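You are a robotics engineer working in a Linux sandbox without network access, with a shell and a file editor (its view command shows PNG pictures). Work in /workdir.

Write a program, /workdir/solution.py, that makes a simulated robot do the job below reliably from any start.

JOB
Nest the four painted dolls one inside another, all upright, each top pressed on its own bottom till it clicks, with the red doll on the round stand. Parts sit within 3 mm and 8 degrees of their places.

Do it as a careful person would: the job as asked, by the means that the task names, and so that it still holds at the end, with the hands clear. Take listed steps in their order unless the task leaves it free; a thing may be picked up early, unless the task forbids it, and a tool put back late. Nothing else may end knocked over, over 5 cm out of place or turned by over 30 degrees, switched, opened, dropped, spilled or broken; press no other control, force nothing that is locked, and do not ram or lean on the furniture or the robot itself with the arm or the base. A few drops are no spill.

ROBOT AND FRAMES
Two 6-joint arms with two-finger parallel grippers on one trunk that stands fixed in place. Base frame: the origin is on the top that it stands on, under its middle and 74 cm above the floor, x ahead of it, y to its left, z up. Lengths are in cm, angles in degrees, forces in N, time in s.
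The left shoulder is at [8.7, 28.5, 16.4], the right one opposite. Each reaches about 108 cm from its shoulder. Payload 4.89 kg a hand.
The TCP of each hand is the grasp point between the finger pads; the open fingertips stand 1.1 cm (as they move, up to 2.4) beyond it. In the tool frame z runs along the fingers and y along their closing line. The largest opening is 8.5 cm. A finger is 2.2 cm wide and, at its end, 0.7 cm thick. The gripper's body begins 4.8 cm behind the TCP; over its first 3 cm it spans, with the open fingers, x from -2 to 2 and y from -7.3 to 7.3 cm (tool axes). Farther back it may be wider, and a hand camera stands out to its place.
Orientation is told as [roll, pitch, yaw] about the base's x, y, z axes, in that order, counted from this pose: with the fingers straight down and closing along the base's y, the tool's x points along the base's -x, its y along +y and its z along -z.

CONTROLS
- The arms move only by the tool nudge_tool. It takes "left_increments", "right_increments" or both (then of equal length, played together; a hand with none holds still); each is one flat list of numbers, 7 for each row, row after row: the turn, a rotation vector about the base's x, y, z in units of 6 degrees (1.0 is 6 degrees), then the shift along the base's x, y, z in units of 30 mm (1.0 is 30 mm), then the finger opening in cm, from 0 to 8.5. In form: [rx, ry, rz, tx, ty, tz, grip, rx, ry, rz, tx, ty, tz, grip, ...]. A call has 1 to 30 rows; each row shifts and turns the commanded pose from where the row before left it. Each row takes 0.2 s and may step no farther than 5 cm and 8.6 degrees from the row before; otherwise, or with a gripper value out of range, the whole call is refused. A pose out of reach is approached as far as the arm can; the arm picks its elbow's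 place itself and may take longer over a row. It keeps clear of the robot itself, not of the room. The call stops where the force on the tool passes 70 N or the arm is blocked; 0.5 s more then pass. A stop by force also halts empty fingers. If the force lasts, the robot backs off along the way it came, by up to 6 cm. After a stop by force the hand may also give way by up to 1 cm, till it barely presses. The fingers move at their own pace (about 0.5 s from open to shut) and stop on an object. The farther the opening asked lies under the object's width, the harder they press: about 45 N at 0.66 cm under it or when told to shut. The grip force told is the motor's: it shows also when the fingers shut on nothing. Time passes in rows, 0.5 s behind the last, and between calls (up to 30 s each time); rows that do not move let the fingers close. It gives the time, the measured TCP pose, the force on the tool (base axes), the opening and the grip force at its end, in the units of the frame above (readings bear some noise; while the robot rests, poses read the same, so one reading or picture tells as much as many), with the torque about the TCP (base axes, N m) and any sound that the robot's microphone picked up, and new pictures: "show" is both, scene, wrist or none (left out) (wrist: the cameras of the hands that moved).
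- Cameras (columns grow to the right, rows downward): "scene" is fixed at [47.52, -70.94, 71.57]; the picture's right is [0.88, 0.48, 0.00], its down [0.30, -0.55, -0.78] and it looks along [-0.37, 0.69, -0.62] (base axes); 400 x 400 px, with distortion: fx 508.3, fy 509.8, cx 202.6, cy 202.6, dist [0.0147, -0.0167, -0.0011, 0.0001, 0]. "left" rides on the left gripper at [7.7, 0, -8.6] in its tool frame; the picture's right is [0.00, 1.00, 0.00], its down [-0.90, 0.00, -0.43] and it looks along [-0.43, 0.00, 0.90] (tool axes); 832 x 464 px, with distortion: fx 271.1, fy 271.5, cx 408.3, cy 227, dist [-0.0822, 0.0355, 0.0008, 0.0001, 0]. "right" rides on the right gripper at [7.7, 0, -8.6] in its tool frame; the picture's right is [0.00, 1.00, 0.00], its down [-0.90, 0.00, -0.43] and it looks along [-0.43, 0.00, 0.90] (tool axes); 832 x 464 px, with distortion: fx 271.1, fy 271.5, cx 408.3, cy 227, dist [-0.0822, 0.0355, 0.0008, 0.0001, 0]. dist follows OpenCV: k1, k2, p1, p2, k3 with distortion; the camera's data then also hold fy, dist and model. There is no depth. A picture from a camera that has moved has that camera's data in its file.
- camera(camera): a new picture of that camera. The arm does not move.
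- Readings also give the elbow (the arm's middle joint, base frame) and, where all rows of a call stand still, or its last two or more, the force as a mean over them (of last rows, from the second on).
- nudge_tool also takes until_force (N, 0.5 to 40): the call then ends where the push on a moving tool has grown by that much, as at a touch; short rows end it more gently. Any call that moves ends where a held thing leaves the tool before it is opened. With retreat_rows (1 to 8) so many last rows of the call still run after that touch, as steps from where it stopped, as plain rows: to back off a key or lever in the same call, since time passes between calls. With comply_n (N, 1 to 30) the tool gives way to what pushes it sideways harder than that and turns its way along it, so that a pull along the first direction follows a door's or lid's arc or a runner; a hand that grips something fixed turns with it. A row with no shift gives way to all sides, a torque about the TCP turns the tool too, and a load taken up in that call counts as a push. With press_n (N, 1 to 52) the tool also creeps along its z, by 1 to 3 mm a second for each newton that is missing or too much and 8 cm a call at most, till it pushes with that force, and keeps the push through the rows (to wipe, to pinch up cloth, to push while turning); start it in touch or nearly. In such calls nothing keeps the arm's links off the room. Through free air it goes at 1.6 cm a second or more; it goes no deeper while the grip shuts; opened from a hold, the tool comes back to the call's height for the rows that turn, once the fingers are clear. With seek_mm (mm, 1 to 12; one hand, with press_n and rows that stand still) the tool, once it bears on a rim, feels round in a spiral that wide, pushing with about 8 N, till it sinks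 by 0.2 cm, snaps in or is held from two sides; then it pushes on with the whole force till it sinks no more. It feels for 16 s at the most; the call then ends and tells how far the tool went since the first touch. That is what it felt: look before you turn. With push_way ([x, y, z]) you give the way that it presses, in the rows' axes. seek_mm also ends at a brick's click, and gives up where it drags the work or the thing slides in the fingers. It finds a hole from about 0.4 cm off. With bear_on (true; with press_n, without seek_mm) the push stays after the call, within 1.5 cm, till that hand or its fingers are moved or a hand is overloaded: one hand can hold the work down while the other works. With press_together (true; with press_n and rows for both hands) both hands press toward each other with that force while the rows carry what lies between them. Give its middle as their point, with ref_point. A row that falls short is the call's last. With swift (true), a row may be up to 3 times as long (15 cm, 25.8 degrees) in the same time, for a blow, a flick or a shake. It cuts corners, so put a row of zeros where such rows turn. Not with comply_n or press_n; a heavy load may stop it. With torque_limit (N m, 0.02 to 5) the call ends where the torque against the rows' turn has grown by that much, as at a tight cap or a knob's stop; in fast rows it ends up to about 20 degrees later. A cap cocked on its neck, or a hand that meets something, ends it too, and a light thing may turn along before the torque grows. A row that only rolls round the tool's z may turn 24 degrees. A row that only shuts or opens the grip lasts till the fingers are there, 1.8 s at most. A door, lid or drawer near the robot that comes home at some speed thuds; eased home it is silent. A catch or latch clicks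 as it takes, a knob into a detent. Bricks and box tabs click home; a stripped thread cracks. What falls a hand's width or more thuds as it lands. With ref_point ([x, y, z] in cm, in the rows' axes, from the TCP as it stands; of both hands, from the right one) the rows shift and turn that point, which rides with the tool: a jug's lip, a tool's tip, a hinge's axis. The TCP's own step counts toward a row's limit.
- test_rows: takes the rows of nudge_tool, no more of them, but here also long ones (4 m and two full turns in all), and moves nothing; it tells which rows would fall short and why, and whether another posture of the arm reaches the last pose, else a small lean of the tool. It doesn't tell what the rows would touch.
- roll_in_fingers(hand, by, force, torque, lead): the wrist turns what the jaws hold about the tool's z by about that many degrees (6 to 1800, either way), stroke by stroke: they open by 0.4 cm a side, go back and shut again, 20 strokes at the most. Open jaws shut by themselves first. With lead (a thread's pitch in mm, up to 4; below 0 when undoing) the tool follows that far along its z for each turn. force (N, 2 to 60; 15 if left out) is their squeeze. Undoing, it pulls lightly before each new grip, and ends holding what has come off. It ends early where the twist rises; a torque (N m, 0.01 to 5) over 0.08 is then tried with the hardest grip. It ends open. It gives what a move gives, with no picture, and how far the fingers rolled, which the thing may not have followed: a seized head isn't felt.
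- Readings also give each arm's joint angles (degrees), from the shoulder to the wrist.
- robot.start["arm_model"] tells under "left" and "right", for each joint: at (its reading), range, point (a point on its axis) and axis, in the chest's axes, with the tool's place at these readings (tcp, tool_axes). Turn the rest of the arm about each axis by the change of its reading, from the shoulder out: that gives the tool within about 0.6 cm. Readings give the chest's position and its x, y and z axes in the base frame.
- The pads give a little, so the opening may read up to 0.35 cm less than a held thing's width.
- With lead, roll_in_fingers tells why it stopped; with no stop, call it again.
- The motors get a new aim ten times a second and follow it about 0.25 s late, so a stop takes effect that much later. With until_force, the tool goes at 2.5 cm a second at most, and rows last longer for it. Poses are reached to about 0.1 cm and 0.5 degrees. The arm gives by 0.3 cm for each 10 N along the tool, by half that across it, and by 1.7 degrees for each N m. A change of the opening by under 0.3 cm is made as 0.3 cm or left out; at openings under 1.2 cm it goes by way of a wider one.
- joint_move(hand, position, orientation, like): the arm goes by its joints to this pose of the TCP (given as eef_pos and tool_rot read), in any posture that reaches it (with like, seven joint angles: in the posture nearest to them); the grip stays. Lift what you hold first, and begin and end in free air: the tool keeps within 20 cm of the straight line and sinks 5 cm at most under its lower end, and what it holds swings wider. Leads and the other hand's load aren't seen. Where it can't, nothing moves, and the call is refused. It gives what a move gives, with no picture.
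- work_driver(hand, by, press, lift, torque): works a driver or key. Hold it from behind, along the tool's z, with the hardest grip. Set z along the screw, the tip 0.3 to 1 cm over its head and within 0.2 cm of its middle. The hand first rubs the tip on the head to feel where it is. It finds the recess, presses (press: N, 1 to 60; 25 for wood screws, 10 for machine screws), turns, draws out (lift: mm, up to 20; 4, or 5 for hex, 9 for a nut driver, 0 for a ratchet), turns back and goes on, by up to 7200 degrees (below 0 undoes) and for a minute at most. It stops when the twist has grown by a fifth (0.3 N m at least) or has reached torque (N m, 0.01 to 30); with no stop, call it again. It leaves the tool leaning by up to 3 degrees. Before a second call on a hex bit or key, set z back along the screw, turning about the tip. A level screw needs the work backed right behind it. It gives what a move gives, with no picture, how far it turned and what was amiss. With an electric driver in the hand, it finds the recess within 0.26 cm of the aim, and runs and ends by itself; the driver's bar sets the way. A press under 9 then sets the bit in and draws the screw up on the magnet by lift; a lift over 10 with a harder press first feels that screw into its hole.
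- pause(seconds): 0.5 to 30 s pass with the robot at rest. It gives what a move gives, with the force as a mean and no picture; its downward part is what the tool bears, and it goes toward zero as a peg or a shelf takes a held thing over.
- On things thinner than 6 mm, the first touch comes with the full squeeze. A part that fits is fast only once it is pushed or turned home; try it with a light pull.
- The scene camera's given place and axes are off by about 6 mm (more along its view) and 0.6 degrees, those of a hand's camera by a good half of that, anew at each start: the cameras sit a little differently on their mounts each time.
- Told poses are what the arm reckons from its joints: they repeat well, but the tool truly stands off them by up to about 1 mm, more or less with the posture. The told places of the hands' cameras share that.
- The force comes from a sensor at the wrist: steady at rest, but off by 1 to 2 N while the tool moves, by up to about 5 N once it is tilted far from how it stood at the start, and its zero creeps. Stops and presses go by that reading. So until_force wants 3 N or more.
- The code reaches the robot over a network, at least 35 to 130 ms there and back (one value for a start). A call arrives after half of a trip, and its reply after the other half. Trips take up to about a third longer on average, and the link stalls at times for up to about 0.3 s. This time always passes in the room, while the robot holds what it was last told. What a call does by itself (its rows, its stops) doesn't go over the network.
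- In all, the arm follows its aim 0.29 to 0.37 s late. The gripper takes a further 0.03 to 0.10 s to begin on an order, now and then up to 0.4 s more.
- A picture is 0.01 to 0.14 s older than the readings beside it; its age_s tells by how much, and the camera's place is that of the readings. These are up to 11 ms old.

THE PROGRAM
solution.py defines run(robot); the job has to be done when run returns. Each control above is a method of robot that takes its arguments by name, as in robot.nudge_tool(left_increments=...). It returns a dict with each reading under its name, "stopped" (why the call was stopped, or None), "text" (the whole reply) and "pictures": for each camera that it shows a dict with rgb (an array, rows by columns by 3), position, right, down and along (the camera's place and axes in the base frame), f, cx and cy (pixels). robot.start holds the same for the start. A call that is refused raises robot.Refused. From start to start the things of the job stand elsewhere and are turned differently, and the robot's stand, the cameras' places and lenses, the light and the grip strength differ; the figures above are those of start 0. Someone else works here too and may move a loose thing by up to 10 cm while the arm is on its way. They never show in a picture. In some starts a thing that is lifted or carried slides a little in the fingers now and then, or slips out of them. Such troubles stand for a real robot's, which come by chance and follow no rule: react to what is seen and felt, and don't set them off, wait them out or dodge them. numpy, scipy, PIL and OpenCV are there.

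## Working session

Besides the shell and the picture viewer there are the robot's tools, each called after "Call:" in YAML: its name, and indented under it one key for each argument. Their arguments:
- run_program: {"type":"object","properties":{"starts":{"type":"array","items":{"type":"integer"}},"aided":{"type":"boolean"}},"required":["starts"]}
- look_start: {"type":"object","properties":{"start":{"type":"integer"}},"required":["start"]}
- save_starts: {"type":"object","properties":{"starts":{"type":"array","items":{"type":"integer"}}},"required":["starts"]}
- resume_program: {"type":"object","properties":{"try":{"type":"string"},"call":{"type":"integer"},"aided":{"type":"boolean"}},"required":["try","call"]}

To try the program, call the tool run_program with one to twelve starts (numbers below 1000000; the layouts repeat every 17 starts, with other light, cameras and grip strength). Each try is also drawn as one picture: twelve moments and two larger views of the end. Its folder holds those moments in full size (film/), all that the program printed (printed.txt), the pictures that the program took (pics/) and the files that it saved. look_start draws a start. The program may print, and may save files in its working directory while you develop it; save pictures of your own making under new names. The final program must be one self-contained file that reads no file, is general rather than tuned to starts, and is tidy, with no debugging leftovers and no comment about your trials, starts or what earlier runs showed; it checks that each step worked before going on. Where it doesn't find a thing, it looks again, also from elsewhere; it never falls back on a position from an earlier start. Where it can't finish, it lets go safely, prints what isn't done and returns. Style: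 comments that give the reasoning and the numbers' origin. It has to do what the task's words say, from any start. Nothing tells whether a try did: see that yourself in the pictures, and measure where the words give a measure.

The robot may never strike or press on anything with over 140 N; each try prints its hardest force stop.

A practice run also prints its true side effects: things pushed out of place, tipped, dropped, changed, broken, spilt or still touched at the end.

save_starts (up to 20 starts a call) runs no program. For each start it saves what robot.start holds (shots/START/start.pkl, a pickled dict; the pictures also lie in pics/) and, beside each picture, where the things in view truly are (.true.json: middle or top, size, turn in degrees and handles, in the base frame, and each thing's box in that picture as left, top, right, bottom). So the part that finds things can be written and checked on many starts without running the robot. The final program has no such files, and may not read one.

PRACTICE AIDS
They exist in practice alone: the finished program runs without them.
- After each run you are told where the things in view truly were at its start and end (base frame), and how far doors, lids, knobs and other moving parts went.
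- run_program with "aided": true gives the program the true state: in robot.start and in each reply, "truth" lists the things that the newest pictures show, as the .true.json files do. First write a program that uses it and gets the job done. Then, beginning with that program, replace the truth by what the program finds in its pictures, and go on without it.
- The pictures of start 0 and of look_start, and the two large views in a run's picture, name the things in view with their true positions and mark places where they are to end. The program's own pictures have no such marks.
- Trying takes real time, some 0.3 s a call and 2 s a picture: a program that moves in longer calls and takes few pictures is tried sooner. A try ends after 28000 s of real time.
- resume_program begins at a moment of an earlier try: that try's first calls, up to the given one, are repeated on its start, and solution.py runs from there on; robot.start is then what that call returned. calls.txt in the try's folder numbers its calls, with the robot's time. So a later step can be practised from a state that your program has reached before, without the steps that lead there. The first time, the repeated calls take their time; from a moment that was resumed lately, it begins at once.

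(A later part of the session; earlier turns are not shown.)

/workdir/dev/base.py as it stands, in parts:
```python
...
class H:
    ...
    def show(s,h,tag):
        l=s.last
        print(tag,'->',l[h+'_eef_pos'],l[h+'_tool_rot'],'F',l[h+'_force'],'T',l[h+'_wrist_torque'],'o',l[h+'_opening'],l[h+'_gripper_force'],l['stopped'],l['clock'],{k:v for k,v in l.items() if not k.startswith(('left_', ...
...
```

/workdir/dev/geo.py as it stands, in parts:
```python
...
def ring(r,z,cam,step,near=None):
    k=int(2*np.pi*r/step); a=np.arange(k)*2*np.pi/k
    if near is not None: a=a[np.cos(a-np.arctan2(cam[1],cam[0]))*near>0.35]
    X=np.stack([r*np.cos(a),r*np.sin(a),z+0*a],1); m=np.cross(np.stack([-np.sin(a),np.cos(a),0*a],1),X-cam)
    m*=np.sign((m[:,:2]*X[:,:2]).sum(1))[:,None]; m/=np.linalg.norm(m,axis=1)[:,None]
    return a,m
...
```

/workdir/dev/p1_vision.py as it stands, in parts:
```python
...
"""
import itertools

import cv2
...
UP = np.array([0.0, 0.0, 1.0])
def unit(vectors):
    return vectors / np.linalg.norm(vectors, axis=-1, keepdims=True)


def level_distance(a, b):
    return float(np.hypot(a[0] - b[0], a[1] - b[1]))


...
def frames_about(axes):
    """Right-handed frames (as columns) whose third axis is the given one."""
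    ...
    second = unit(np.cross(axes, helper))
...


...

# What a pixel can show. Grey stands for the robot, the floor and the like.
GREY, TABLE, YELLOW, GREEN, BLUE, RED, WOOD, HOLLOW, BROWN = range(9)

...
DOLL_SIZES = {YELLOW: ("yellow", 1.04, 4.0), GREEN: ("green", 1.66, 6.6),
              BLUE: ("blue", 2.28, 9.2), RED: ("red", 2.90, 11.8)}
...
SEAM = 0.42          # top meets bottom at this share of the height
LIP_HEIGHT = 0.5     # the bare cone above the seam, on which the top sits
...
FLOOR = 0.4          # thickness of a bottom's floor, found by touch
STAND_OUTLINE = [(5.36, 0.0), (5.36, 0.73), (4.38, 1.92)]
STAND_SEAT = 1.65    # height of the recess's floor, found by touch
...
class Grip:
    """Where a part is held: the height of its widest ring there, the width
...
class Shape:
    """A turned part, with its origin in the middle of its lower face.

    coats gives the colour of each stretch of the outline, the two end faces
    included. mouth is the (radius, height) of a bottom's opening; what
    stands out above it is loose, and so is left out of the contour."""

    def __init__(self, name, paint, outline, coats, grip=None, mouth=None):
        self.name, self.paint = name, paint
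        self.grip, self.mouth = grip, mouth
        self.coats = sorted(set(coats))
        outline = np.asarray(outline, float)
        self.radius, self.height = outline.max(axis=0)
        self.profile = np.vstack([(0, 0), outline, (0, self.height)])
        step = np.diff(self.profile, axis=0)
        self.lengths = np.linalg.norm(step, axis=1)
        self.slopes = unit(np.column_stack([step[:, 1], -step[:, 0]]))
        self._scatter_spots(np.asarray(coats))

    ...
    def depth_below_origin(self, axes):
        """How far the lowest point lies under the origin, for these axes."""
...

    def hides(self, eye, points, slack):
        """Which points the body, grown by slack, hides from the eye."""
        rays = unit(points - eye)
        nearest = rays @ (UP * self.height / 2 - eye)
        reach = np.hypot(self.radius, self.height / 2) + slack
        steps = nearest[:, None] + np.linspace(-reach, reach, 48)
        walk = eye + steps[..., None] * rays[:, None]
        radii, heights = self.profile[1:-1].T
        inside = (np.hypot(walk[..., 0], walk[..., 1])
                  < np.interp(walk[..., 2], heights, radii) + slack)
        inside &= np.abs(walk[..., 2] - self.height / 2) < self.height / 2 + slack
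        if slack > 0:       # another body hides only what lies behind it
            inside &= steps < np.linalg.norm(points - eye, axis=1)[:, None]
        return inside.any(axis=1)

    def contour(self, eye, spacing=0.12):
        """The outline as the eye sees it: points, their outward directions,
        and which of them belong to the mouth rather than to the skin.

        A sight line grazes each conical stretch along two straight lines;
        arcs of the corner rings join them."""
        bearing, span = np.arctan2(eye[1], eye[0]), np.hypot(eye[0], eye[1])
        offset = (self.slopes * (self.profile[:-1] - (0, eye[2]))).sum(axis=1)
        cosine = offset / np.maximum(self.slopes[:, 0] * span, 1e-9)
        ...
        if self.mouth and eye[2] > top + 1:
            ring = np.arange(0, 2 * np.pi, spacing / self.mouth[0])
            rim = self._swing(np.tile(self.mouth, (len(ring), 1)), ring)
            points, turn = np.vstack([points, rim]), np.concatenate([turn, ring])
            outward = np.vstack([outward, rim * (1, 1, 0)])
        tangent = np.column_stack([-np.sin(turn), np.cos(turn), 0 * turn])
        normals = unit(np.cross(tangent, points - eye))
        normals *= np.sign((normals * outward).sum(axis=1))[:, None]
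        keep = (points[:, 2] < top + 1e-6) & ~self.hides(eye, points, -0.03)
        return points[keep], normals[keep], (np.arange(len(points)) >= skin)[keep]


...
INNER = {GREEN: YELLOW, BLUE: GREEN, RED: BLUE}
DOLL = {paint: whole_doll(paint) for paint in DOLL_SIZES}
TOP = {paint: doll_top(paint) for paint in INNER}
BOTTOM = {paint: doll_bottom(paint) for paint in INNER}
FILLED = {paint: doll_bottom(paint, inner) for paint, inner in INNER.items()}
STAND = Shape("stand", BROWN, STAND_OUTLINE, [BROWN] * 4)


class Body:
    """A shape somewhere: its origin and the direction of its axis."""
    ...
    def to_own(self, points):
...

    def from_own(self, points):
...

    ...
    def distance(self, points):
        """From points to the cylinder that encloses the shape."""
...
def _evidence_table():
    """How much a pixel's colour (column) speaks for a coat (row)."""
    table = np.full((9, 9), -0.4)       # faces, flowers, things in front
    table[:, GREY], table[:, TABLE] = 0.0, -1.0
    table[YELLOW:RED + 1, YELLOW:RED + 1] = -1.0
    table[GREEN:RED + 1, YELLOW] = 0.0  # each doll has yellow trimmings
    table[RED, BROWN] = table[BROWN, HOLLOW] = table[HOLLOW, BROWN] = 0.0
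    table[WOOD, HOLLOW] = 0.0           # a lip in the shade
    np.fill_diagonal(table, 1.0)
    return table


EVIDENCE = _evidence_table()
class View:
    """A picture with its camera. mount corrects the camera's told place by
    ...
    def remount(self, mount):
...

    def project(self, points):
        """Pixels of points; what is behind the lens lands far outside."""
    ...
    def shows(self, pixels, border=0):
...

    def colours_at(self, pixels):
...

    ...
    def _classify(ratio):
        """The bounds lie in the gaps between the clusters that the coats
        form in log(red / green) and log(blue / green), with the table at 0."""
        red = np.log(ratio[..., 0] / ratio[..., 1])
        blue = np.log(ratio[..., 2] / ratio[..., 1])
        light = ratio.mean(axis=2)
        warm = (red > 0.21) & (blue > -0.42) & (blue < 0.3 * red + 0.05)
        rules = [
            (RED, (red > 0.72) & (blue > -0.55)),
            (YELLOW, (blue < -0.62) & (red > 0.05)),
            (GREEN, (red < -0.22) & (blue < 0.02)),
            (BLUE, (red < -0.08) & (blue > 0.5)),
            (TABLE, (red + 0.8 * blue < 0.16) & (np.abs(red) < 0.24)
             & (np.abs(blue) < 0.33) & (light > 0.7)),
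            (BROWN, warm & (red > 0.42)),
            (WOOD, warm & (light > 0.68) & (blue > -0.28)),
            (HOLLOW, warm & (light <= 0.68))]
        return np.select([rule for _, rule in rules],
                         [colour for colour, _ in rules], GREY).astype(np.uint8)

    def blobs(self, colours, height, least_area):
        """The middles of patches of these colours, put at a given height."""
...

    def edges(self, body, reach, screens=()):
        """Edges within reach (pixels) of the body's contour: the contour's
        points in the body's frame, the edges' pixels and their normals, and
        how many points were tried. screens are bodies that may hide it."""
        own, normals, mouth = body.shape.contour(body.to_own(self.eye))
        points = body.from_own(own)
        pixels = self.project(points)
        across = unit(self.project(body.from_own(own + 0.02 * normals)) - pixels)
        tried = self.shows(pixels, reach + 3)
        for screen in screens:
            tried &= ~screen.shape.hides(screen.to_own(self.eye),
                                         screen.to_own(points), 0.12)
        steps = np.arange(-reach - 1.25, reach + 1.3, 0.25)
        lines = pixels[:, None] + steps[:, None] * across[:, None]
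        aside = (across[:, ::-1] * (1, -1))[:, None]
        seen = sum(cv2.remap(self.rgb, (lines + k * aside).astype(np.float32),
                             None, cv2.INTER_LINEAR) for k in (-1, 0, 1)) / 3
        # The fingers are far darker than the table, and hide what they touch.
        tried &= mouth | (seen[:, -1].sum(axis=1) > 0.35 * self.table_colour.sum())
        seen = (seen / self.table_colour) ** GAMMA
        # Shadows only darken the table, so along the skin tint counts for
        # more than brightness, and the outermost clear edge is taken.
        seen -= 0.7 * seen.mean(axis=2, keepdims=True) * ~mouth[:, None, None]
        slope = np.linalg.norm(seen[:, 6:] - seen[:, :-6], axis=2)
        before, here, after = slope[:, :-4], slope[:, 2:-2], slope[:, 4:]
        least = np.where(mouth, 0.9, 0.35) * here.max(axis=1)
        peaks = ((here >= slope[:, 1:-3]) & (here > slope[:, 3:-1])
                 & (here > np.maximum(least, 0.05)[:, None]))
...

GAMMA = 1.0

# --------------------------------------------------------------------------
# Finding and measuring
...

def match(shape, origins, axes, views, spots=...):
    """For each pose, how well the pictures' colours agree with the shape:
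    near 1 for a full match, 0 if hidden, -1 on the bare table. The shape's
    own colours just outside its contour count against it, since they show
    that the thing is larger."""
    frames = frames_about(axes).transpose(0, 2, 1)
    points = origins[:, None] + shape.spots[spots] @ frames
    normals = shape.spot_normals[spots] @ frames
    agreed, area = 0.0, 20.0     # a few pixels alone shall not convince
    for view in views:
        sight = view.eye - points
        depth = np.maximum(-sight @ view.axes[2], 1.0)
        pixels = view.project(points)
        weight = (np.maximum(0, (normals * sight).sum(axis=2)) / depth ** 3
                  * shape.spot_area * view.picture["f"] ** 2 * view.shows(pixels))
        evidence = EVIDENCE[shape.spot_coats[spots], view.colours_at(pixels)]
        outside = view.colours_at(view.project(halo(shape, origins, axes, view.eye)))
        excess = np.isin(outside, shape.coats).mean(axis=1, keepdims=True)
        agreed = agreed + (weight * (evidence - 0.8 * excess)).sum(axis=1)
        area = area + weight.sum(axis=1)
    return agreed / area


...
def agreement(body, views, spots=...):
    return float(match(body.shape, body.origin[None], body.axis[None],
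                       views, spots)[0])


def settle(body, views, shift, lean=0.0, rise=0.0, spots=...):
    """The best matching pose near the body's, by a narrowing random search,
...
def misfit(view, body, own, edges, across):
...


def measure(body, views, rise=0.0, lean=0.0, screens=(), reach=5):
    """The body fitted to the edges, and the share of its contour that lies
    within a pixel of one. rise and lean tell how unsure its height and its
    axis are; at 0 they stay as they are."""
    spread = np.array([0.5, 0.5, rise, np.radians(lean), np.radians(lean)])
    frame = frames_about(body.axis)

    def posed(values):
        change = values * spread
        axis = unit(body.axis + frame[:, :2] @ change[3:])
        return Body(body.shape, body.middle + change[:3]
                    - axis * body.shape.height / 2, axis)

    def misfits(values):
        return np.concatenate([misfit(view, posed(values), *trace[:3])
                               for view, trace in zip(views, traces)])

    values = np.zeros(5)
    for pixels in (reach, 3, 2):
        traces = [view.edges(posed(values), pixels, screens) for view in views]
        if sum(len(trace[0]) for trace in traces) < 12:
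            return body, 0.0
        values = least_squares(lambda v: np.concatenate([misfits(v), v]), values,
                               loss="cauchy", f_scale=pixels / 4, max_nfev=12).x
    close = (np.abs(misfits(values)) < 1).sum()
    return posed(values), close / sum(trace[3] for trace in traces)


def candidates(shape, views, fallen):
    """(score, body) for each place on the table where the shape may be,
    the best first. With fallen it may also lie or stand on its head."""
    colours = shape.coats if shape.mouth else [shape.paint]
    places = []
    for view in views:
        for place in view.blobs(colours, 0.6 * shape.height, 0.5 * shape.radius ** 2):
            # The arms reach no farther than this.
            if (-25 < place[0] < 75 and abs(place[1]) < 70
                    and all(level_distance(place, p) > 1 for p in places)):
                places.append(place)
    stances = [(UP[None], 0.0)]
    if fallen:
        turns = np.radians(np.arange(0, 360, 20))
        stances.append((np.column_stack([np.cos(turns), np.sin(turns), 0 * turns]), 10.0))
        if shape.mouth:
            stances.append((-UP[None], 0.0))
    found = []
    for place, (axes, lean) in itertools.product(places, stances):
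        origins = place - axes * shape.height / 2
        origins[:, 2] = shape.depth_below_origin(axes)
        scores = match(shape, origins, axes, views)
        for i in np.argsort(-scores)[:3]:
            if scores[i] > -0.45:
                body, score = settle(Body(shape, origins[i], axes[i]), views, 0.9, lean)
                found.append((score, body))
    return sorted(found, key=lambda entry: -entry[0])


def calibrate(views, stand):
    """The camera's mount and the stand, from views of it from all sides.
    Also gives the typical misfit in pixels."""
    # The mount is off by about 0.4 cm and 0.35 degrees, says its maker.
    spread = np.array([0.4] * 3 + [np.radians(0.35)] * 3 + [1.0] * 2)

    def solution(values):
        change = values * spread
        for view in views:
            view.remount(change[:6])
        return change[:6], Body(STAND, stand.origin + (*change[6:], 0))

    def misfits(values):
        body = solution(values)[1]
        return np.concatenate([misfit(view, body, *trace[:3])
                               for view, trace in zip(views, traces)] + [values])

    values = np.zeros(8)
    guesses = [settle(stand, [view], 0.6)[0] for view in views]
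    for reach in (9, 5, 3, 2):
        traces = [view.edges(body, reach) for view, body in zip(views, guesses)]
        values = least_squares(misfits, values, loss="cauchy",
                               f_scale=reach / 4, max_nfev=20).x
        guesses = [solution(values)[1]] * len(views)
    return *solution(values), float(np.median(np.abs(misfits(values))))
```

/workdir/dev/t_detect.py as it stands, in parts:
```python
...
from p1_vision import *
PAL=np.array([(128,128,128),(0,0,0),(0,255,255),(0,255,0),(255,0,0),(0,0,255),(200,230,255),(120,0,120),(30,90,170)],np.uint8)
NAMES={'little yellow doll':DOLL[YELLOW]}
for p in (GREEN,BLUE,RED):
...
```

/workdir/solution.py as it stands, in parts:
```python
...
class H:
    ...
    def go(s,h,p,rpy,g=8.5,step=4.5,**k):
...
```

View /tmp/a.png

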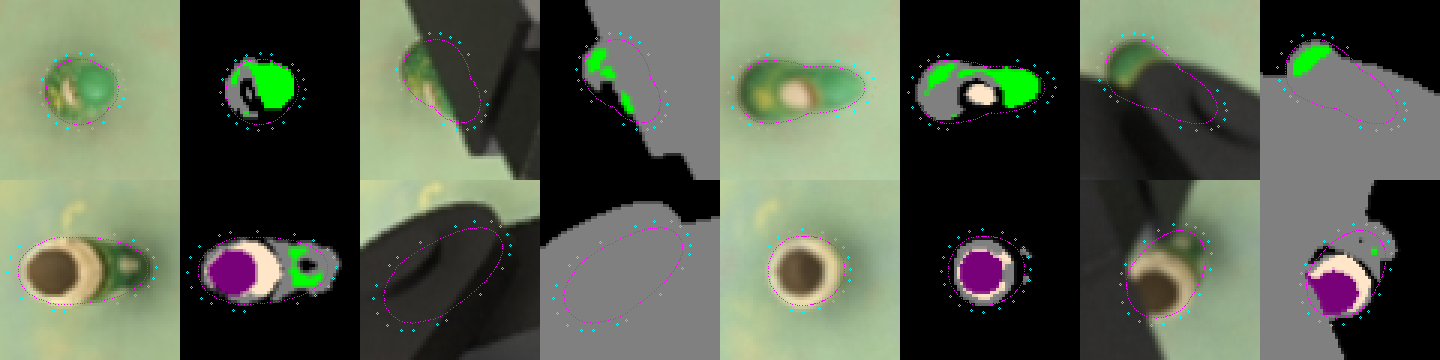

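```bash
cd /workdir/dev; python3 - <<'E'
s=open('p1_vision.py').read()
s=s.replace('''# What a pixel can show. Grey stands for the robot, the floor and the like.
GREY, TABLE, YELLOW, GREEN, BLUE, RED, WOOD, HOLLOW, BROWN = range(9)''','''# What a pixel can show. Grey stands for shadows, the floor and the like,
# black for the robot's fingers.
GREY, TABLE, YELLOW, GREEN, BLUE, RED, WOOD, HOLLOW, BROWN, BLACK = range(10)''')
s=s.replace('''    table = np.full((9, 9), -0.4)       # faces, flowers, things in front
    table[:, GREY], table[:, TABLE] = 0.0, -1.0
''','''    table = np.full((10, 10), -0.4)     # things in front
    table[:, [GREY, BLACK]], table[:, TABLE] = 0.0, -1.0
    table[YELLOW:RED + 1, WOOD] = -0.2  # faces and flowers
''')
s=s.replace('''            (HOLLOW, warm & (light <= 0.68))]''','''            (HOLLOW, warm & (light <= 0.68)),
            (BLACK, light < 0.35)]''')
s=s.replace('''        evidence = EVIDENCE[shape.spot_coats[spots], view.colours_at(pixels)]
''','''        colours = view.colours_at(pixels)
        weight *= np.where(colours == BLACK, 0.2, 1.0)
        evidence = EVIDENCE[shape.spot_coats[spots], colours]
''')
open('p1_vision.py','w').write(s)
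s=open('t_detect.py').read()
s=s.replace("(30,90,170)]","(30,90,170),(60,60,60)]"); open('t_detect.py','w').write(s)
E
cat > t_hand.py <<'E'
import pickle,glob,time,sys
import p1_vision
from p1_vision import *
np.set_printoptions(precision=2,suppress=True,linewidth=200)
p1_vision.GAMMA=float(sys.argv[1])
L=pickle.load(open('../runs/005_start16/log.pkl','rb'))
V=[View(o['pictures'][c]) for a,c,o,l in L]
st=candidates(STAND,V[::8],False)[0][1]
m,st,e=calibrate([v for v in V if agreement(st,[v])>0.8][::2],st); print(m[:3],np.degrees(m[3:]),st.origin,e)
for v in V: v.remount(m)
SH={'little yellow doll':DOLL[YELLOW],'green doll top':TOP[GREEN],'blue doll top':TOP[BLUE],'red doll top':TOP[RED],'green doll bottom':DOLL[GREEN],'blue doll bottom':DOLL[BLUE]}
for (a,c,o,l),v in zip(L,V):
    w=a.split()[0]; n=a if a in SH else a.split(' ',1)[1]
    if w in('touch','pressed','done'): continue
    t={t['name']:t for t in o['truth']}[n]; s=SH[n]
    true=np.array(t['centre'])-[0,0,t['size'][2]/2]
    b=Body(s,true+[.1,.1,0]); free=w in('lifted','over','near')
    f,q=measure(b,[v],rise=0.5*free,lean=5*free)
    own,ed,ac,nn=v.edges(f,2); r=-misfit(v,f,own,ed,ac)
    R=Rotation.from_euler('xyz',l['right_tool_rot'],degrees=True).as_matrix()
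    print(f'{a:28s} err {f.origin-true} intool {(f.origin-l["right_eef_pos"])@R} axis {np.degrees(f.axis@R)[:2].round(1)} truetilt {t.get("tilt")} q {q:.2f} agree {agreement(f,[v]):.2f} grow px {np.median(r):.2f}')
E
python3 t_hand.py 1.0;  python3 t_hand.py 2.2 | awk '{print $NF}' | tr '\n' ' '
```

```text
[-0.02  0.17 -0.24] [ 0.4  -0.37 -0.03] [25.84 -0.07  0.  ] 0.1582213861849534
little yellow doll           err [ 0.37 -0.03  0.  ] intool [  0.28  -0.24 -12.03] axis [0.  0.2] truetilt 0 q 0.92 agree 0.63 grow px -0.12
pre little yellow doll       err [ 0.33 -0.07  0.  ] intool [ 0.26 -0.16 -4.92] axis [-0.1 -0.3] truetilt 0 q 0.73 agree 0.62 grow px -0.31
held little yellow doll      err [ 0.33 -0.06  0.  ] intool [ 0.27 -0.13 -4.93] axis [-0.1 -0.3] truetilt 0 q 0.64 agree 0.67 grow px -0.38
lifted little yellow doll    err [ 0.3  -0.15 -0.06] intool [ 0.3  -0.22 -5.02] axis [2.4 4.6] truetilt 0 q 0.61 agree 0.62 grow px -0.01
over little yellow doll      err [ 0.49 -0.06 -0.26] intool [ 0.44 -0.19 -5.24] axis [0.5 0.3] truetilt 1 q 0.79 agree 0.70 grow px -0.07
near little yellow doll      err [-1.22 -0.28  1.98] intool [-1.3   0.18 -2.98] axis [-1.2 -4.2] truetilt 0 q 0.62 agree 0.41 grow px 0.04
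green doll top               err [ 0.31 -0.07  0.  ] intool [  0.23  -0.19 -11.97] axis [0.4 0.1] truetilt 0 q 0.87 agree 0.50 grow px -0.45
pre green doll top           err [ 0.35 -0.03  0.  ] intool [ 0.32 -0.14 -4.  ] axis [-0.3 -0.2] truetilt 0 q 0.70 agree 0.55 grow px -0.41
held green doll top          err [ 0.36 -0.04  0.  ] intool [ 0.31 -0.14 -3.99] axis [-0.2 -0.2] truetilt 0 q 0.61 agree 0.64 grow px -0.38
lifted green doll top        err [ 0.37 -0.04 -0.01] intool [ 0.32 -0.16 -3.99] axis [-1.4 -0.3] truetilt 0 q 0.86 agree 0.58 grow px -0.01
over green doll top          err [ 0.35 -0.03  0.06] intool [ 0.33 -0.13 -3.95] axis [-3.2 -0.4] truetilt 0 q 0.82 agree 0.57 grow px -0.00
near green doll top          err [ 0.22 -0.18  0.33] intool [ 0.13 -0.2  -3.59] axis [0.3 7.6] truetilt 0 q 0.64 agree 0.46 grow px 0.01
green doll bottom            err [ 0.35 -0.02  0.  ] intool [  0.39  -0.11 -12.04] axis [-0.1 -0.2] truetilt 0 q 0.75 agree 0.42 grow px -0.43
pre green doll bottom        err [ 0.37 -0.04  0.  ] intool [ 0.29 -0.14 -6.81] axis [-0.1 -0.2] truetilt 0 q 0.77 agree 0.48 grow px -0.13
held green doll bottom       err [ 0.39 -0.01  0.  ] intool [ 0.27 -0.16 -6.82] axis [0.5 0.1] truetilt 0 q 0.74 agree 0.57 grow px 0.07
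lifted green doll bottom     err [ 0.35 -0.21  0.05] intool [ 0.25 -0.32 -6.73] axis [0.6 4.8] truetilt 1 q 0.55 agree 0.35 grow px -0.00
over green doll bottom       err [ 0.31 -0.12 -0.14] intool [ 0.26 -0.19 -6.96] axis [2.1 0.4] truetilt 1 q 0.77 agree 0.48 grow px 0.00
near green doll bottom       err [-0.52 -0.27  0.23] intool [-0.54 -0.07 -6.48] axis [ 6.1 -0.7] truetilt 1 q 0.61 agree 0.40 grow px 0.12
blue doll top                err [ 0.43 -0.05  0.  ] intool [  0.46  -0.16 -11.92] axis [-0.4 -0.2] truetilt 0 q 0.80 agree 0.65 grow px -0.50
pre blue doll top            err [ 0.27 -0.08  0.  ] intool [ 0.23 -0.14 -4.46] axis [0.4 0.1] truetilt 0 q 0.61 agree 0.62 grow px -0.22
held blue doll top           err [ 0.17 -0.1   0.  ] intool [ 0.24 -0.14 -4.46] axis [ 0.2 -0.3] truetilt 0 q 0.54 agree 0.72 grow px -0.48
lifted blue doll top         err [0.36 0.02 0.21] intool [ 0.35 -0.14 -4.26] axis [-6.5 -0.2] truetilt 0 q 0.89 agree 0.74 grow px -0.00
over blue doll top           err [ 0.45 -0.    0.18] intool [ 0.44 -0.14 -4.27] axis [-5.7 -0.2] truetilt 0 q 0.87 agree 0.67 grow px 0.01
near blue doll top           err [ 0.06 -0.16  0.02] intool [ 0.08 -0.17 -4.44] axis [2.  0.2] truetilt 0 q 0.63 agree 0.63 grow px 0.00
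blue doll bottom             err [ 0.34 -0.08  0.  ] intool [  0.28  -0.17 -12.04] axis [ 0.1 -0.1] truetilt 0 q 0.84 agree 0.61 grow px -0.03
pre blue doll bottom         err [ 0.35 -0.09  0.  ] intool [ 0.37 -0.18 -8.39] axis [-0.4  0.1] truetilt 0 q 0.77 agree 0.57 grow px -0.02
held blue doll bottom        err [ 0.35 -0.07  0.  ] intool [ 0.38 -0.16 -8.4 ] axis [-0.4  0.1] truetilt 0 q 0.73 agree 0.65 grow px -0.13
lifted blue doll bottom      err [ 0.48 -0.09 -0.03] intool [ 0.49 -0.2  -8.48] axis [-0.9  0.5] truetilt 1 q 0.79 agree 0.63 grow px -0.00
over blue doll bottom        err [ 0.34 -0.1  -0.07] intool [ 0.38 -0.2  -8.52] axis [0.5 0.3] truetilt 0 q 0.71 agree 0.68 grow px -0.03
near blue doll bottom        err [-0.37 -0.19  0.46] intool [-0.29 -0.11 -7.96] axis [ 1.  -0.2] truetilt 1 q 0.60 agree 0.62 grow px 0.00
red doll top                 err [ 0.43 -0.13  0.  ] intool [  0.35  -0.3  -12.01] axis [-0.   0.3] truetilt 0 q 1.00 agree 0.72 grow px -0.21
pre red doll top             err [ 0.35 -0.14  0.  ] intool [ 0.18 -0.3  -5.15] axis [0.5 0. ] truetilt 0 q 0.86 agree 0.69 grow px 0.00
held red doll top            err [ 0.31 -0.13  0.  ] intool [ 0.19 -0.17 -5.15] axis [0.5 0. ] truetilt 0 q 0.77 agree 0.67 grow px -0.08
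lifted red doll top          err [ 0.4  -0.11 -0.02] intool [ 0.28 -0.18 -5.12] axis [-1.1  0.4] truetilt 1 q 0.86 agree 0.65 grow px -0.01
over red doll top            err [ 0.23 -0.08 -0.14] intool [ 0.19 -0.17 -5.24] axis [0.9 0.7] truetilt 1 q 0.71 agree 0.61 grow px 0.01
near red doll top            err [ 0.36 -0.02 -0.09] intool [ 0.3  -0.16 -5.22] axis [-1.   0.5] truetilt 0 q 0.81 agree 0.68 grow px -0.02
0.3091919460075112 0.06 0.06 -0.12 -0.11 -0.03 -0.04 -0.17 0.04 -0.16 0.07 -0.13 -0.11 -0.15 0.06 0.02 0.01 -0.14 0.12 0.15 0.04 0.06 -0.04 -0.06 -0.04 -0.09 -0.10 0.41 0.01 -0.21 0.02 -0.02 -0.29 0.08 0.00 0.23 0.05 
```

```bash
cd /workdir; df -h . | tail -1; du -sh runs; python3 - <<'E'
import pickle
s=pickle.load(open('shots/0/start.pkl','rb'))
print(s.keys()); m=s['arm_model']['left']; print(m.keys() if isinstance(m,dict) else m); print(str(m)[:900]); print({k:(v if k!='rgb' else 0) for k,v in s['pictures']['left'].items()})
E
head -12 runs/005_start16/calls.txt | cut -c1-200; grep -n -i "snap\|stopp\|force" runs/005_start16/printed.txt | head -8 | cut -c1-330; grep -i short runs/007_start0/printed.txt | head -3 | cut -c1-400; python3 --version
```

```text
/dev/vda        252G  1.9G   80G   3% /
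520M	runs
dict_keys(['stopped', 'text', 'clock', 'left_eef_pos', 'left_tool_rot', 'left_force', 'left_wrist_torque', 'left_opening', 'left_gripper_force', 'left_joint angles', 'left_elbow', 'right_eef_pos', 'right_tool_rot', 'right_force', 'right_wrist_torque', 'right_opening', 'right_gripper_force', 'right_joint angles', 'right_elbow', 'chest position', 'chest axes', 'pictures', 'arm_model'])
dict_keys(['at', 'range', 'point', 'axis', 'slides', 'tcp', 'tool_axes'])
{'at': [-11.23, 16.09, 0.0, 82.31, 98.37, 89.97, -11.24], 'range': [[-170.0, 170.0], [-95.0, 112.0], [0.0, 0.0], [2.0, 164.0], [-66.0, 273.0], [-170.0, 170.0], [-175.0, 175.0]], 'point': [[6.0, 42.0, 0.0], [8.69, 28.46, 0.0], [8.69, 28.46, 0.0], [17.69, 43.61, 40.84], [55.73, 51.16, 35.11], [58.2, 38.71, 35.11], [68.01, 40.65, 25.1]], 'axis': [[0.0, 0.0, -1.0], [-0.1948, 0.9808, 0.0], [0.0, 0.0, 0.0], [-0.1948, 0.9808, 0.0], [0.1948, -0.9808, 0.0], [0.9808, 0.1948, -0.0006], [0.0005, 0.0006, 1.0]], 'slides': [False, False, False, False, False, False, False], 'tcp': [68.0, 40.64, 10.9], 'tool_axes': [[-1.0, 0.0002, 0.0005], [0.0002, 1.0, -0.0006], [-0.0005, -0.0006, -1.0]]}
{'position': array([60.39, 40.68, 35.86]), 'right': array([ 5.e-04,  1.e+00, -8.e-04]), 'down': array([ 9.025e-01, -1.000e-04,  4.305e-01]), 'along': array([ 4.305e-01, -9.000e-04, -9.025e-01]), 'f': 271.1, 'cx': 408.3, 'cy': 227.0, 'fy': 271.5, 'dist': array([-0.0822,  0.0355,  0.0008,  0.0001,  0.    ]), 'model': 'radial', 'age_s': 0.104, 'rgb': 0}
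1 1.7 s nudge_tool
2 3.7 s nudge_tool
3 4.8 s nudge_tool
4 7.5 s pause
5 7.6 s camera
6 8.6 s nudge_tool
7 9.7 s nudge_tool
8 10.7 s nudge_tool
9 11.6 s nudge_tool
10 11.8 s camera
11 12.9 s nudge_tool
12 14.1 s nudge_tool
17:go [14.4 -2.9  5. ] [0, 0, 20] -> [14.37, -2.91, 5.67] [0.1, 0.1, 20.0] F [0.6, -0.2, 1.5] T [0.03, 0.06, -0.01] o 1.48 27.3 stopped in row 1 (right hand): the force on the tool changed by as much as was asked; the commanded pose now lies on the row's line, as far along as the tool got 19.8 {'stopped in row 1 (right hand)': "
39:go [14.4  -2.9   6.18] [0, 0, 20] -> [14.39, -2.93, 6.75] [0.3, -0.2, 20.0] F [0.3, 0.1, 0.7] T [-0.04, 0.03, 0.0] o 2.35 28.0 stopped in row 1 (right hand): the force on the tool changed by as much as was asked; the commanded pose now lies on the row's line, as far along as the tool got 41.0 {'heard': 'snap', 'stopped in row
60:left_force: [0.4, -0.5, -0.5]
61:left_mean force: [0.22, -0.05, -0.1]
64:left_gripper_force: 0.0
69:right_force: [-0.7, -1.7, 47.6]
70:right_mean force: [-1.0, -1.93, 47.77]
73:right_gripper_force: 28.0
Python 3.13.15
```

```bash
cd /workdir/dev; python3 - <<'E'
s=open('p1_vision.py').read()
# seat heights
s=s.replace('''    stands out above it is loose, and so is left out of the contour."""

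    def __init__(self, name, paint, outline, coats, grip=None, mouth=None):
        self.name, self.paint = name, paint
        self.grip, self.mouth = grip, mouth
''','''    stands out above it is loose, and so is left out of the contour. seat
    is the height at which the next part comes to rest."""

    def __init__(self, name, paint, outline, coats, grip=None, mouth=None, seat=0.0):
        self.name, self.paint = name, paint
        self.grip, self.mouth, self.seat = grip, mouth, seat
''')
s=s.replace('''                 paint, outline, coats,
                 Grip(0.37 * height, 2 * radius, 0.08 * height), mouth)''','''                 paint, outline, coats, Grip(0.37 * height, 2 * radius, 0.08 * height),
                 mouth, SEAM * height if inner else FLOOR)''')
s=s.replace('''STAND = Shape("stand", BROWN, STAND_OUTLINE, [BROWN] * 4)
''','''STAND = Shape("stand", BROWN, STAND_OUTLINE, [BROWN] * 4, seat=STAND_SEAT)
BARE = Shape("bare table", TABLE, [(4.0, 0.0), (4.0, 0.01)], [TABLE] * 3)
''')
a=s.index('    def hides('); b=s.index('    def contour')
s=s[:a]+'''    def hides(self, eye, points):
        """Which sight lines to these points pass well through the shape."""
        rays = unit(points - eye)
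        nearest = rays @ (UP * self.height / 2 - eye)
        reach = np.hypot(self.radius, self.height / 2)
        steps = nearest[:, None] + np.linspace(-reach, reach, 48)
        x, y, z = np.moveaxis(eye + steps[..., None] * rays[:, None], -1, 0)
        radii, heights = self.profile[1:-1].T
        inside = np.hypot(x, y) < np.interp(z, heights, radii) - 0.03
        return (inside & (z > 0.03) & (z < self.height - 0.03)).any(axis=1)

'''+s[b:]
s=s.replace("~self.hides(eye, points, -0.03)","~self.hides(eye, points)")
s=s.replace('''    def edges(self, body, reach, screens=()):
        """Edges within reach (pixels) of the body's contour: the contour's
        points in the body's frame, the edges' pixels and their normals, and
        how many points were tried. screens are bodies that may hide it."""''','''    def cover(self, bodies, border):
        """A mask of what the bodies cover, with a border (pixels)."""
        mask = np.zeros(self.colours.shape, np.uint8)
        for body in bodies:
            pixels = self.project(body.from_own(body.shape.spots))
            pixels = pixels[self.shows(pixels, -100)].astype(np.int32)
            if len(pixels) > 2:
                hull = cv2.convexHull(pixels)
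                cv2.fillConvexPoly(mask, hull, 1)
                cv2.polylines(mask, [hull], True, 1, 2 * border + 1)
        return mask > 0

    def without(self, body):
        """This view with a body in the foreground blacked out."""
        view = copy.copy(self)
        view.colours = np.where(self.cover([body], 1), BLACK, self.colours)
        return view

    def edges(self, body, reach, others=()):
        """Edges within reach (pixels) of the body's contour: the contour's
        points in the body's frame, the edges' pixels and their normals, and
        how many points were tried. None is tried next to other bodies."""''')
s=s.replace('''        for screen in screens:
            tried &= ~screen.shape.hides(screen.to_own(self.eye),
                                         screen.to_own(points), 0.12)
''','''        u, v = np.rint(pixels * tried[:, None]).astype(int).T
        tried &= ~self.cover(others, reach + 1)[v, u]
''')
s=s.replace('''        points = body.from_own(own)
        pixels = self.project(points)
''','''        pixels = self.project(body.from_own(own))
''')
s=s.replace("import itertools\n","import copy\nimport itertools\n")
s=s.replace("** GAMMA","** 2.2").replace("GAMMA = 1.0\n\n","").replace('''        seen = (seen / self.table_colour) ** 2.2
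''','''        # A lens blurs in linear light, so the picture's gamma is undone.
        seen = (seen / self.table_colour) ** 2.2
''')
a=s.index('def measure('); b=s.index('def candidates')
s=s[:a]+'''def measure(body, view, rise=0.0, lean=0.0, others=()):
    """The body fitted to the edges, and the share of its contour that lies
    within a pixel of one. lean and rise tell how unsure its axis and its
    height are; without rise its lowest point keeps its height."""
    spread = np.array([0.5, 0.5, rise, np.radians(lean), np.radians(lean)])
    frame = frames_about(body.axis)

    def posed(values):
        change = values * spread
        axis = unit(body.axis + frame[:, :2] @ change[3:])
        moved = Body(body.shape, body.middle + change[:3]
                     - axis * body.shape.height / 2, axis)
        if not rise:
            moved.origin[2] += body.lowest - moved.lowest
        return moved

    values = np.zeros(5)
    for reach in (4, 3, 2):
        *trace, tried = view.edges(posed(values), reach, others)
        if len(trace[0]) < 12:
            return body, 0.0
        values = least_squares(
            lambda v: np.concatenate([misfit(view, posed(v), *trace), v]),
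            values, loss="cauchy", f_scale=reach / 4, max_nfev=12).x
    close = np.abs(misfit(view, posed(values), *trace)) < 1
    return posed(values), close.sum() / tried


def ground(place, stand):
    """The height of what a thing at this place rests on."""
    off = level_distance(place, stand.origin) if stand else np.inf
    top_radius, top = STAND_OUTLINE[-1]
    return STAND_SEAT if off < 0.8 else top if off < top_radius else 0.0


'''+s[b:]
a=s.index('def candidates'); b=s.index('def calibrate')
s=s[:a]+'''def candidates(shape, views, stand=None, fallen=False):
    """(score, body) for each place where the shape may be. With fallen it
    may also lie or stand on its head."""
    colours = shape.coats if shape.mouth else [shape.paint]
    places = []
    for view in views:
        for place in view.blobs(colours, 0.6 * shape.height, 0.5 * shape.radius ** 2):
            # The arms reach no farther than this.
            if (-25 < place[0] < 85 and abs(place[1]) < 80
                    and all(level_distance(place, p) > 1 for p in places)):
                places.append(place)
    stances = [(UP[None], 0.0)]
    if fallen:
        turns = np.radians(np.arange(0, 360, 20))
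        stances.append((np.column_stack([np.cos(turns), np.sin(turns), 0 * turns]), 10.0))
        if shape.mouth:
            stances.append((-UP[None], 0.0))
    found = []
    for place, (axes, lean) in itertools.product(places, stances):
        origins = place - axes * shape.height / 2
        origins[:, 2] = shape.depth_below_origin(axes) + ground(place, stand)
        scores = match(shape, origins, axes, views)
        for i in np.argsort(-scores)[:3]:
            if scores[i] > -0.45:
                body, score = settle(Body(shape, origins[i], axes[i]), views, 0.9, lean)
                height = ground(body.middle, stand)
                if abs(height - body.lowest) > 0.1:
                    body.origin[2] += height - body.lowest
                    body, score = settle(body, views, 0.4, lean / 2)
                found.append((score, body))
    return found


def overlap(a, b):
    """Whether two bodies claim the same place."""
    return min(a.distance(b.middle) - 0.6 * b.shape.radius,
               b.distance(a.middle) - 0.6 * a.shape.radius) < 0


def assign(entries, taken=()):
    """{shape: (score, body)}: the best matches that leave each other room."""
    found, taken = {}, list(taken)
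    for score, body in sorted(entries, key=lambda entry: -entry[0]):
        if (score > LEAST_MATCH and body.shape not in found
                and not any(overlap(body, other) for other in taken)):
            found[body.shape] = score, body
            taken.append(body)
    return found


'''+s[b:]
s=s.replace('''def match(shape''','''LEAST_MATCH = 0.15   # a part in plain view scores 0.3 to 0.8


def match(shape''')
s=s.replace(", spots=...","").replace("[spots]","").replace("views, spots)","views)")
s=s.replace('''    return float(match(body.shape, body.origin[None], body.axis[None],
                       views)[0])''','''    return float(match(body.shape, body.origin[None], body.axis[None], views)[0])''')
open('p1_vision.py','w').write(s.rstrip()+'\n')
E
cat > p2_arm.py <<'E'


# --------------------------------------------------------------------------
# The arms
# --------------------------------------------------------------------------

SIDES = {"left": 1, "right": -1}
FINGERS_DOWN = np.diag([-1.0, 1.0, -1.0])   # the tool's axes at angles 0, 0, 0
WIDEST = 8.5         # opening of the fingers
CAMERA_REACH = 7.7   # the camera stands this far out along the tool's x
ARM_OFFSET = 13.3    # the tool runs this far beside the plane of its arm
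HUB = np.array([36.0, 0.0, 24.0])   # open air that both arms reach at any yaw
FAST, LADEN, SLOW = 4.5, 2.0, 0.3   # cm a row; a row may be 5 cm and lasts 0.2 s
TURN_STEP = 7.5      # degrees a row; 8.6 are allowed
TOUCH = 4.0          # the force sensor is off by up to 2 N in motion


class Mishap(Exception):
    """Something did not go as foreseen, so the table must be looked over."""


def unwrap(angle, near):
    return (angle - near + 180) % 360 - 180 + near


def heading(vector):
    return float(np.degrees(np.arctan2(vector[1], vector[0])))


def fingertip(opening):
    """How far the fingertips stand beyond the TCP. They swing on links 5.7 cm
    long, from 2.4 cm when shut to 1.1 cm when open."""
    return np.sqrt(5.7 ** 2 - (opening / 2 - 0.63) ** 2) - 3.3


def hand_spheres(opening):
    """Spheres (x, y, z, radius) that fill the hand, in the tool's axes."""
    tip, half = fingertip(opening), opening / 2
    finger = [(half + 0.35, tip - 0.45, 0.45), (half + 0.45, tip - 1.4, 0.55),
              (half + 0.65, tip - 2.5, 0.7), (half + 1.1, tip - 3.7, 1.0),
              (half + 2.0, tip - 5.2, 1.2), (5.2 + 0.11 * opening, -6.5, 1.3)]
    fingers = [(x, side * y, z, radius) for y, z, radius in finger
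               for side in (-1, 1) for x in (-0.7, 0.7)]
    palm = [(0, y, -6.8, 2.0) for y in (-3, 0, 3)]
    trunk = [(0, 0, z, 4.0) for z in (-11, -15, -19)] + [(0, 0, -24.2, 5.5)]
    camera = [(8.2, 0, -10, 3.0), (4.5, 0, -12, 2.5)]
    return np.array(fingers + palm + trunk + camera)


class Pose:
    """The TCP's position and the tool's roll, pitch and yaw. The yaw is not
    wrapped, since the wrist cannot turn on for ever."""

    def __init__(self, position, angles):
        self.position = np.array(position, float)
        self.angles = np.array(angles, float)
        self.axes = (Rotation.from_euler("xyz", self.angles, degrees=True).as_matrix()
                     @ FINGERS_DOWN)

    def shifted(self, shift):
        return Pose(self.position + shift, self.angles)

    def at_height(self, height):
        return Pose((*self.position[:2], height), self.angles)

    def toward(self, goal, share):
        return Pose(self.position + share * (goal.position - self.position),
                    self.angles + share * (goal.angles - self.angles))

    def steps_to(self, goal, step, turn):
        count = int(np.ceil(max(np.linalg.norm(goal.position - self.position) / step,
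                                np.linalg.norm(goal.angles - self.angles) / turn, 1)))
        return [self.toward(goal, (i + 1) / count) for i in range(count)]

    def to_tool(self, body):
        return body.moved(self.axes.T, -self.position @ self.axes)

    def to_base(self, body):
        return body.moved(self.axes, self.position)


def sample_path(path, step, turn):
    return [pose for a, b in zip(path, path[1:]) for pose in a.steps_to(b, step, turn)]


def gripping(body, pitch, yaw):
    """The pose in which the fingers hold the body's grip ring."""
    grip = body.shape.grip
    across, _, along = Pose((0, 0, 0), (0, pitch, yaw)).axes.T
    # Whatever the angle, the pads (2.2 cm wide) must end short of the shoulders.
    depth = grip.depth * max(abs(along @ body.axis), 0.7)
    aside = across * (across @ body.axis) * max(0, 1.1 - grip.depth) * abs(across @ body.axis)
    tips = body.origin + body.axis * grip.height + along * depth + aside
    tips[2] = max(tips[2], body.lowest + 0.25 + 1.1 * abs(across[2]))
    return Pose(tips - along * fingertip(grip.width), (0, pitch, yaw))


def placing(load, goal, pitch, yaw):
    """The pose near this pitch and yaw that brings the load, a body in the
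    tool's frame, to where the body goal is."""
    axes = Pose((0, 0, 0), (0, pitch, yaw)).axes
    axes = Rotation.align_vectors([goal.axis], [axes @ load.axis])[0].as_matrix() @ axes
    angles = Rotation.from_matrix(axes @ FINGERS_DOWN).as_euler("xyz", degrees=True)
    return Pose(goal.origin - axes @ load.origin, (*angles[:2], unwrap(angles[2], yaw)))


class Arm:
    """One arm with its hand and camera. load is what it holds, as a body in
    the tool's frame."""

    def __init__(self, robot, name):
        self.robot, self.name, self.side = robot, name, SIDES[name]
        self.foot = np.array(robot.start["arm_model"][name]["point"][0], float)
        self.mount = np.zeros(6)
        self.opening, self.load, self.clicked = WIDEST, None, False
        self.pose = Pose((0, 0, 0), (0, 0, 0))
        self._read(robot.start)

    def _read(self, reply):
        roll, pitch, yaw = reply[f"{self.name}_tool_rot"]
        self.pose = Pose(reply[f"{self.name}_eef_pos"],
                         (roll, pitch, unwrap(yaw, self.pose.angles[2])))
        self.gap = reply[f"{self.name}_opening"]
        self.lift = reply[f"{self.name}_force"][2]
        self.clicked |= any(sound in str(reply.get("heard")) for sound in ("snap", "click"))
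        if self.load and self.gap < 0.5 * self.load.shape.grip.width:
            shape, self.load = self.load.shape, None
            raise Mishap(f"the {shape.name} slipped out of the fingers")

    @property
    def held(self):
        return self.pose.to_base(self.load)

    # Geometry

    def bearing(self, place):
        """The way that the arm points when its wrist is over this place."""
        span = max(level_distance(place, self.foot), ARM_OFFSET)
        return (heading(np.asarray(place) - self.foot)
                + self.side * np.degrees(np.arcsin(ARM_OFFSET / span)))

    def parking(self, swing):
        """A pose high up and swung out to the arm's own side."""
        turn = Rotation.from_euler("z", self.side * swing, degrees=True)
        return Pose(self.foot + turn.apply([38, -self.side * ARM_OFFSET, 36]),
                    (0, 0, self.side * swing))

    def clearances(self, poses, obstacles, opening, load):
        """The least gap to each obstacle over these poses; the last number
        is the hand's gap to the table."""
        own = hand_spheres(opening)
        count = len(own)
        if load:
            skin = load.from_own(load.shape.spots[::6])
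            own = np.vstack([own, np.column_stack([skin, np.zeros(len(skin))])])
        axes = np.array([pose.axes for pose in poses])
        places = np.array([pose.position for pose in poses])
        # The first wrist joint lies 10 cm from the last, 24.2 cm up the
        # tool, and swings down when the fingers point away from the foot.
        wrist = places - 24.2 * axes[:, :, 2]
        turn = np.radians([self.bearing(place) for place in wrist])
        normal = np.column_stack([-np.sin(turn), np.cos(turn), 0 * turn])
        joint = wrist + 10 * unit(np.cross(normal, axes[:, :, 2]))
        joints = np.stack([joint + normal * self.side * k for k in (0, 7, ARM_OFFSET)], 1)
        points = np.concatenate(
            [joints, places[:, None] + own[:, :3] @ axes.transpose(0, 2, 1)], axis=1)
        radii = np.concatenate([[6.0] * 3, own[:, 3]])
        return np.array([(body.distance(points) - radii).min() for body in obstacles]
                        + [(points[..., 2] - radii)[:, :3 + count].min()])

    # Plain moves

    def _rows(self, poses):
        rows = []
        for a, b in zip([self.pose] + poses, poses):
            turn = Rotation.from_matrix(b.axes @ a.axes.T).as_rotvec(degrees=True)
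            rows.append([*turn / 6, *(b.position - a.position) / 3, self.opening])
        return np.array(rows)

    def _play(self, rows, **options):
        """Plays rows, 30 a call, and tells why they were stopped, if so."""
        for first in range(0, len(rows), 30):
            flat = np.ravel(rows[first:first + 30]).tolist()
            reply = self.robot.nudge_tool(**{f"{self.name}_increments": flat}, **options)
            self._read(reply)
            if reply["stopped"]:
                return reply["stopped"]
        return None

    def reaches(self, path):
        """Whether the arm can follow the path, as the robot reckons it."""
        rows = self._rows(sample_path([self.pose] + path, 100, 45))
        try:
            reply = self.robot.test_rows(**{f"{self.name}_increments": rows.ravel().tolist()})
        except self.robot.Refused:
            return False
        return not any("short" in key for key in reply)

    def move(self, goal, step=None):
        """A straight move that has to get there."""
        for _ in range(2):
            poses = self.pose.steps_to(goal, step or (LADEN if self.load else FAST), TURN_STEP)
            stopped = self._play(self._rows(poses))
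            if stopped:
                raise Mishap(f"the {self.name} arm was stopped: {stopped}")
            self.pose = Pose(self.pose.position, (
                *self.pose.angles[:2], unwrap(self.pose.angles[2], goal.angles[2])))
            if np.linalg.norm(self.pose.position - goal.position) < 0.5:
                return
        raise Mishap(f"the {self.name} arm fell short")

    def trim(self, goal):
        """Takes out the millimetre by which a move may miss."""
        for _ in range(3):
            if level_distance(self.pose.position, goal.position) > 0.05:
                self.move(goal)

    def feel(self, goal, step=LADEN):
        """A slow move that ends at a touch; tells whether it touched."""
        rows = self._rows(self.pose.steps_to(goal, step, TURN_STEP))
        return bool(self._play(rows, until_force=TOUCH))

    def nudge(self, shift):
        """One short row from the commanded pose, whatever the arm has given."""
        self._play([[0, 0, 0, *np.asarray(shift) / 3, self.opening]])

    def rise(self, height):
        self.move(self.pose.shifted(UP * height))

    def set_fingers(self, opening):
        self.opening = float(np.clip(opening, 0, WIDEST))
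        self._play([[0] * 6 + [self.opening]])

    def wait(self, seconds):
        self._read(self.robot.pause(seconds=seconds))

    def look(self):
        self.wait(0.5)      # the arm rings for a moment after a move
        return View(self.robot.camera(camera=self.name)["pictures"][self.name], self.mount)

    # Routes

    def by_way_of(self, place, height, start, goal):
        """A path up to this height, across by way of a place (or straight
        if it is None) and down to the goal."""
        path = [start.at_height(height), goal.at_height(height), goal]
        if place is not None:
            angles = (start.angles + goal.angles) / 2
            bearing = self.bearing(place)
            angles[2] = np.clip(angles[2], bearing - 130, bearing + 130)
            path.insert(1, Pose((*place[:2], height), angles))
        return path

    def travel(self, goal, obstacles):
        """Goes to the goal on a short way that keeps clear of the obstacles.
        A load is carried round them rather than high over them."""
        start = self.pose
        ends = self.clearances([start, goal], obstacles, self.gap, self.load)
        needed = np.minimum(ends - 0.1, 2.0)
        heights = start.position[2], goal.position[2]
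        lowest = min(heights) if self.load else max(heights)
        middle = (start.position + goal.position) / 2
        aside = unit(np.cross(goal.position - start.position + 1e-6, UP))
        routes = []
        for place in [None, HUB] + [middle + aside * k for k in (-8, 8, -16, 16)]:
            for height in lowest + np.arange(0, 26, 2):
                path = self.by_way_of(place, height, start, goal)
                poses = sample_path([start] + path, 2.0, 15)
                if (self.clearances(poses, obstacles, self.gap, self.load) > needed).all():
                    corners = np.array([pose.position for pose in path])
                    length = np.linalg.norm(np.diff(corners, axis=0), axis=1).sum()
                    routes.append((length + 4 * height, path))
                    break
        paths = [path for _, path in sorted(routes, key=lambda route: route[0])]
        paths.append(self.by_way_of(HUB, max(HUB[2], *heights), start, goal))
        for path in paths:
            if self.reaches(path):
                for pose in path:
                    if pose is goal or len(self.pose.steps_to(pose, 0.4, 2)) > 1:
                        self.move(pose)
                return
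        raise Mishap(f"the {self.name} arm finds no way")
E
cat > p3_job.py <<'E'


# --------------------------------------------------------------------------
# The job
# --------------------------------------------------------------------------

# Each step joins a part to a target and so makes a new shape.
STEPS = [step for paint, inner in INNER.items() for step in (
    (DOLL[inner], BOTTOM[paint], FILLED[paint]), (TOP[paint], FILLED[paint], DOLL[paint]))]

# Places from which the cameras look straight down (at a pitch of 25 degrees)
# from about 41 cm: (x, y toward the arm's own side, yaw toward that side).
STATIONS = [(48, 16, 0), (24, 10, 0)]
MORE_STATIONS = [(66, 14, 0), (50, 44, 0), (18, -4, -60), (34, 22, -100)]
PARKED, SWUNG_OUT = 40, 90      # how far the idle arm is swung to its side
HARDEST_PUSH = 50.0             # push fits take up to 45 N
ROUNDS = 45                     # the job takes 7 when nothing goes wrong


class Moved(Exception):
    """A part is known to be somewhere else now, so the plan is void."""


def shapes_after(steps):
    """The loose things on the table once so many steps are done."""
    shapes = [DOLL[YELLOW], *TOP.values(), *BOTTOM.values()]
    for part, target, result in STEPS[:steps]:
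        shapes = [s for s in shapes if s not in (part, target)] + [result]
    return shapes


def seated(shape, target, axis=UP):
    """The shape as it will rest on the target."""
    body = Body(shape, target.origin - axis * (1, 1, 0) * shape.height / 2, axis)
    body.origin[2] += target.shape.seat + shape.depth_below_origin(axis)
    return body


class Job:
    def __init__(self, robot):
        self.arms = [Arm(robot, name) for name in SIDES]
        self.arm = self.arms[0]
        self.steps_done = 0
        self.parts = {}         # shape -> body, for all that is not in a hand
        self.stand = None
        self.overview = []      # the views of the last survey
        self.centred = False

    def bodies(self, *but):
        """All that is known to stand about, but for these shapes."""
        known = [*self.parts.values(), self.stand]
        return [body for body in known if body and body.shape not in but]

    def use(self, arm, swing=PARKED):
        """Makes this arm the working one and parks the other."""
        idle = next(other for other in self.arms if other is not arm)
        self.park(idle, swing)
        self.arm = arm

    def park(self, arm, swing=PARKED):
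        if level_distance(arm.pose.position, arm.parking(swing).position) > 1:
            arm.travel(arm.parking(swing), self.bodies())

    # Looking

    def views_from(self, arm, stations):
        """Yields a view from each of the stations that the arm reaches."""
        self.use(arm)
        for x, y, yaw in stations:
            try:
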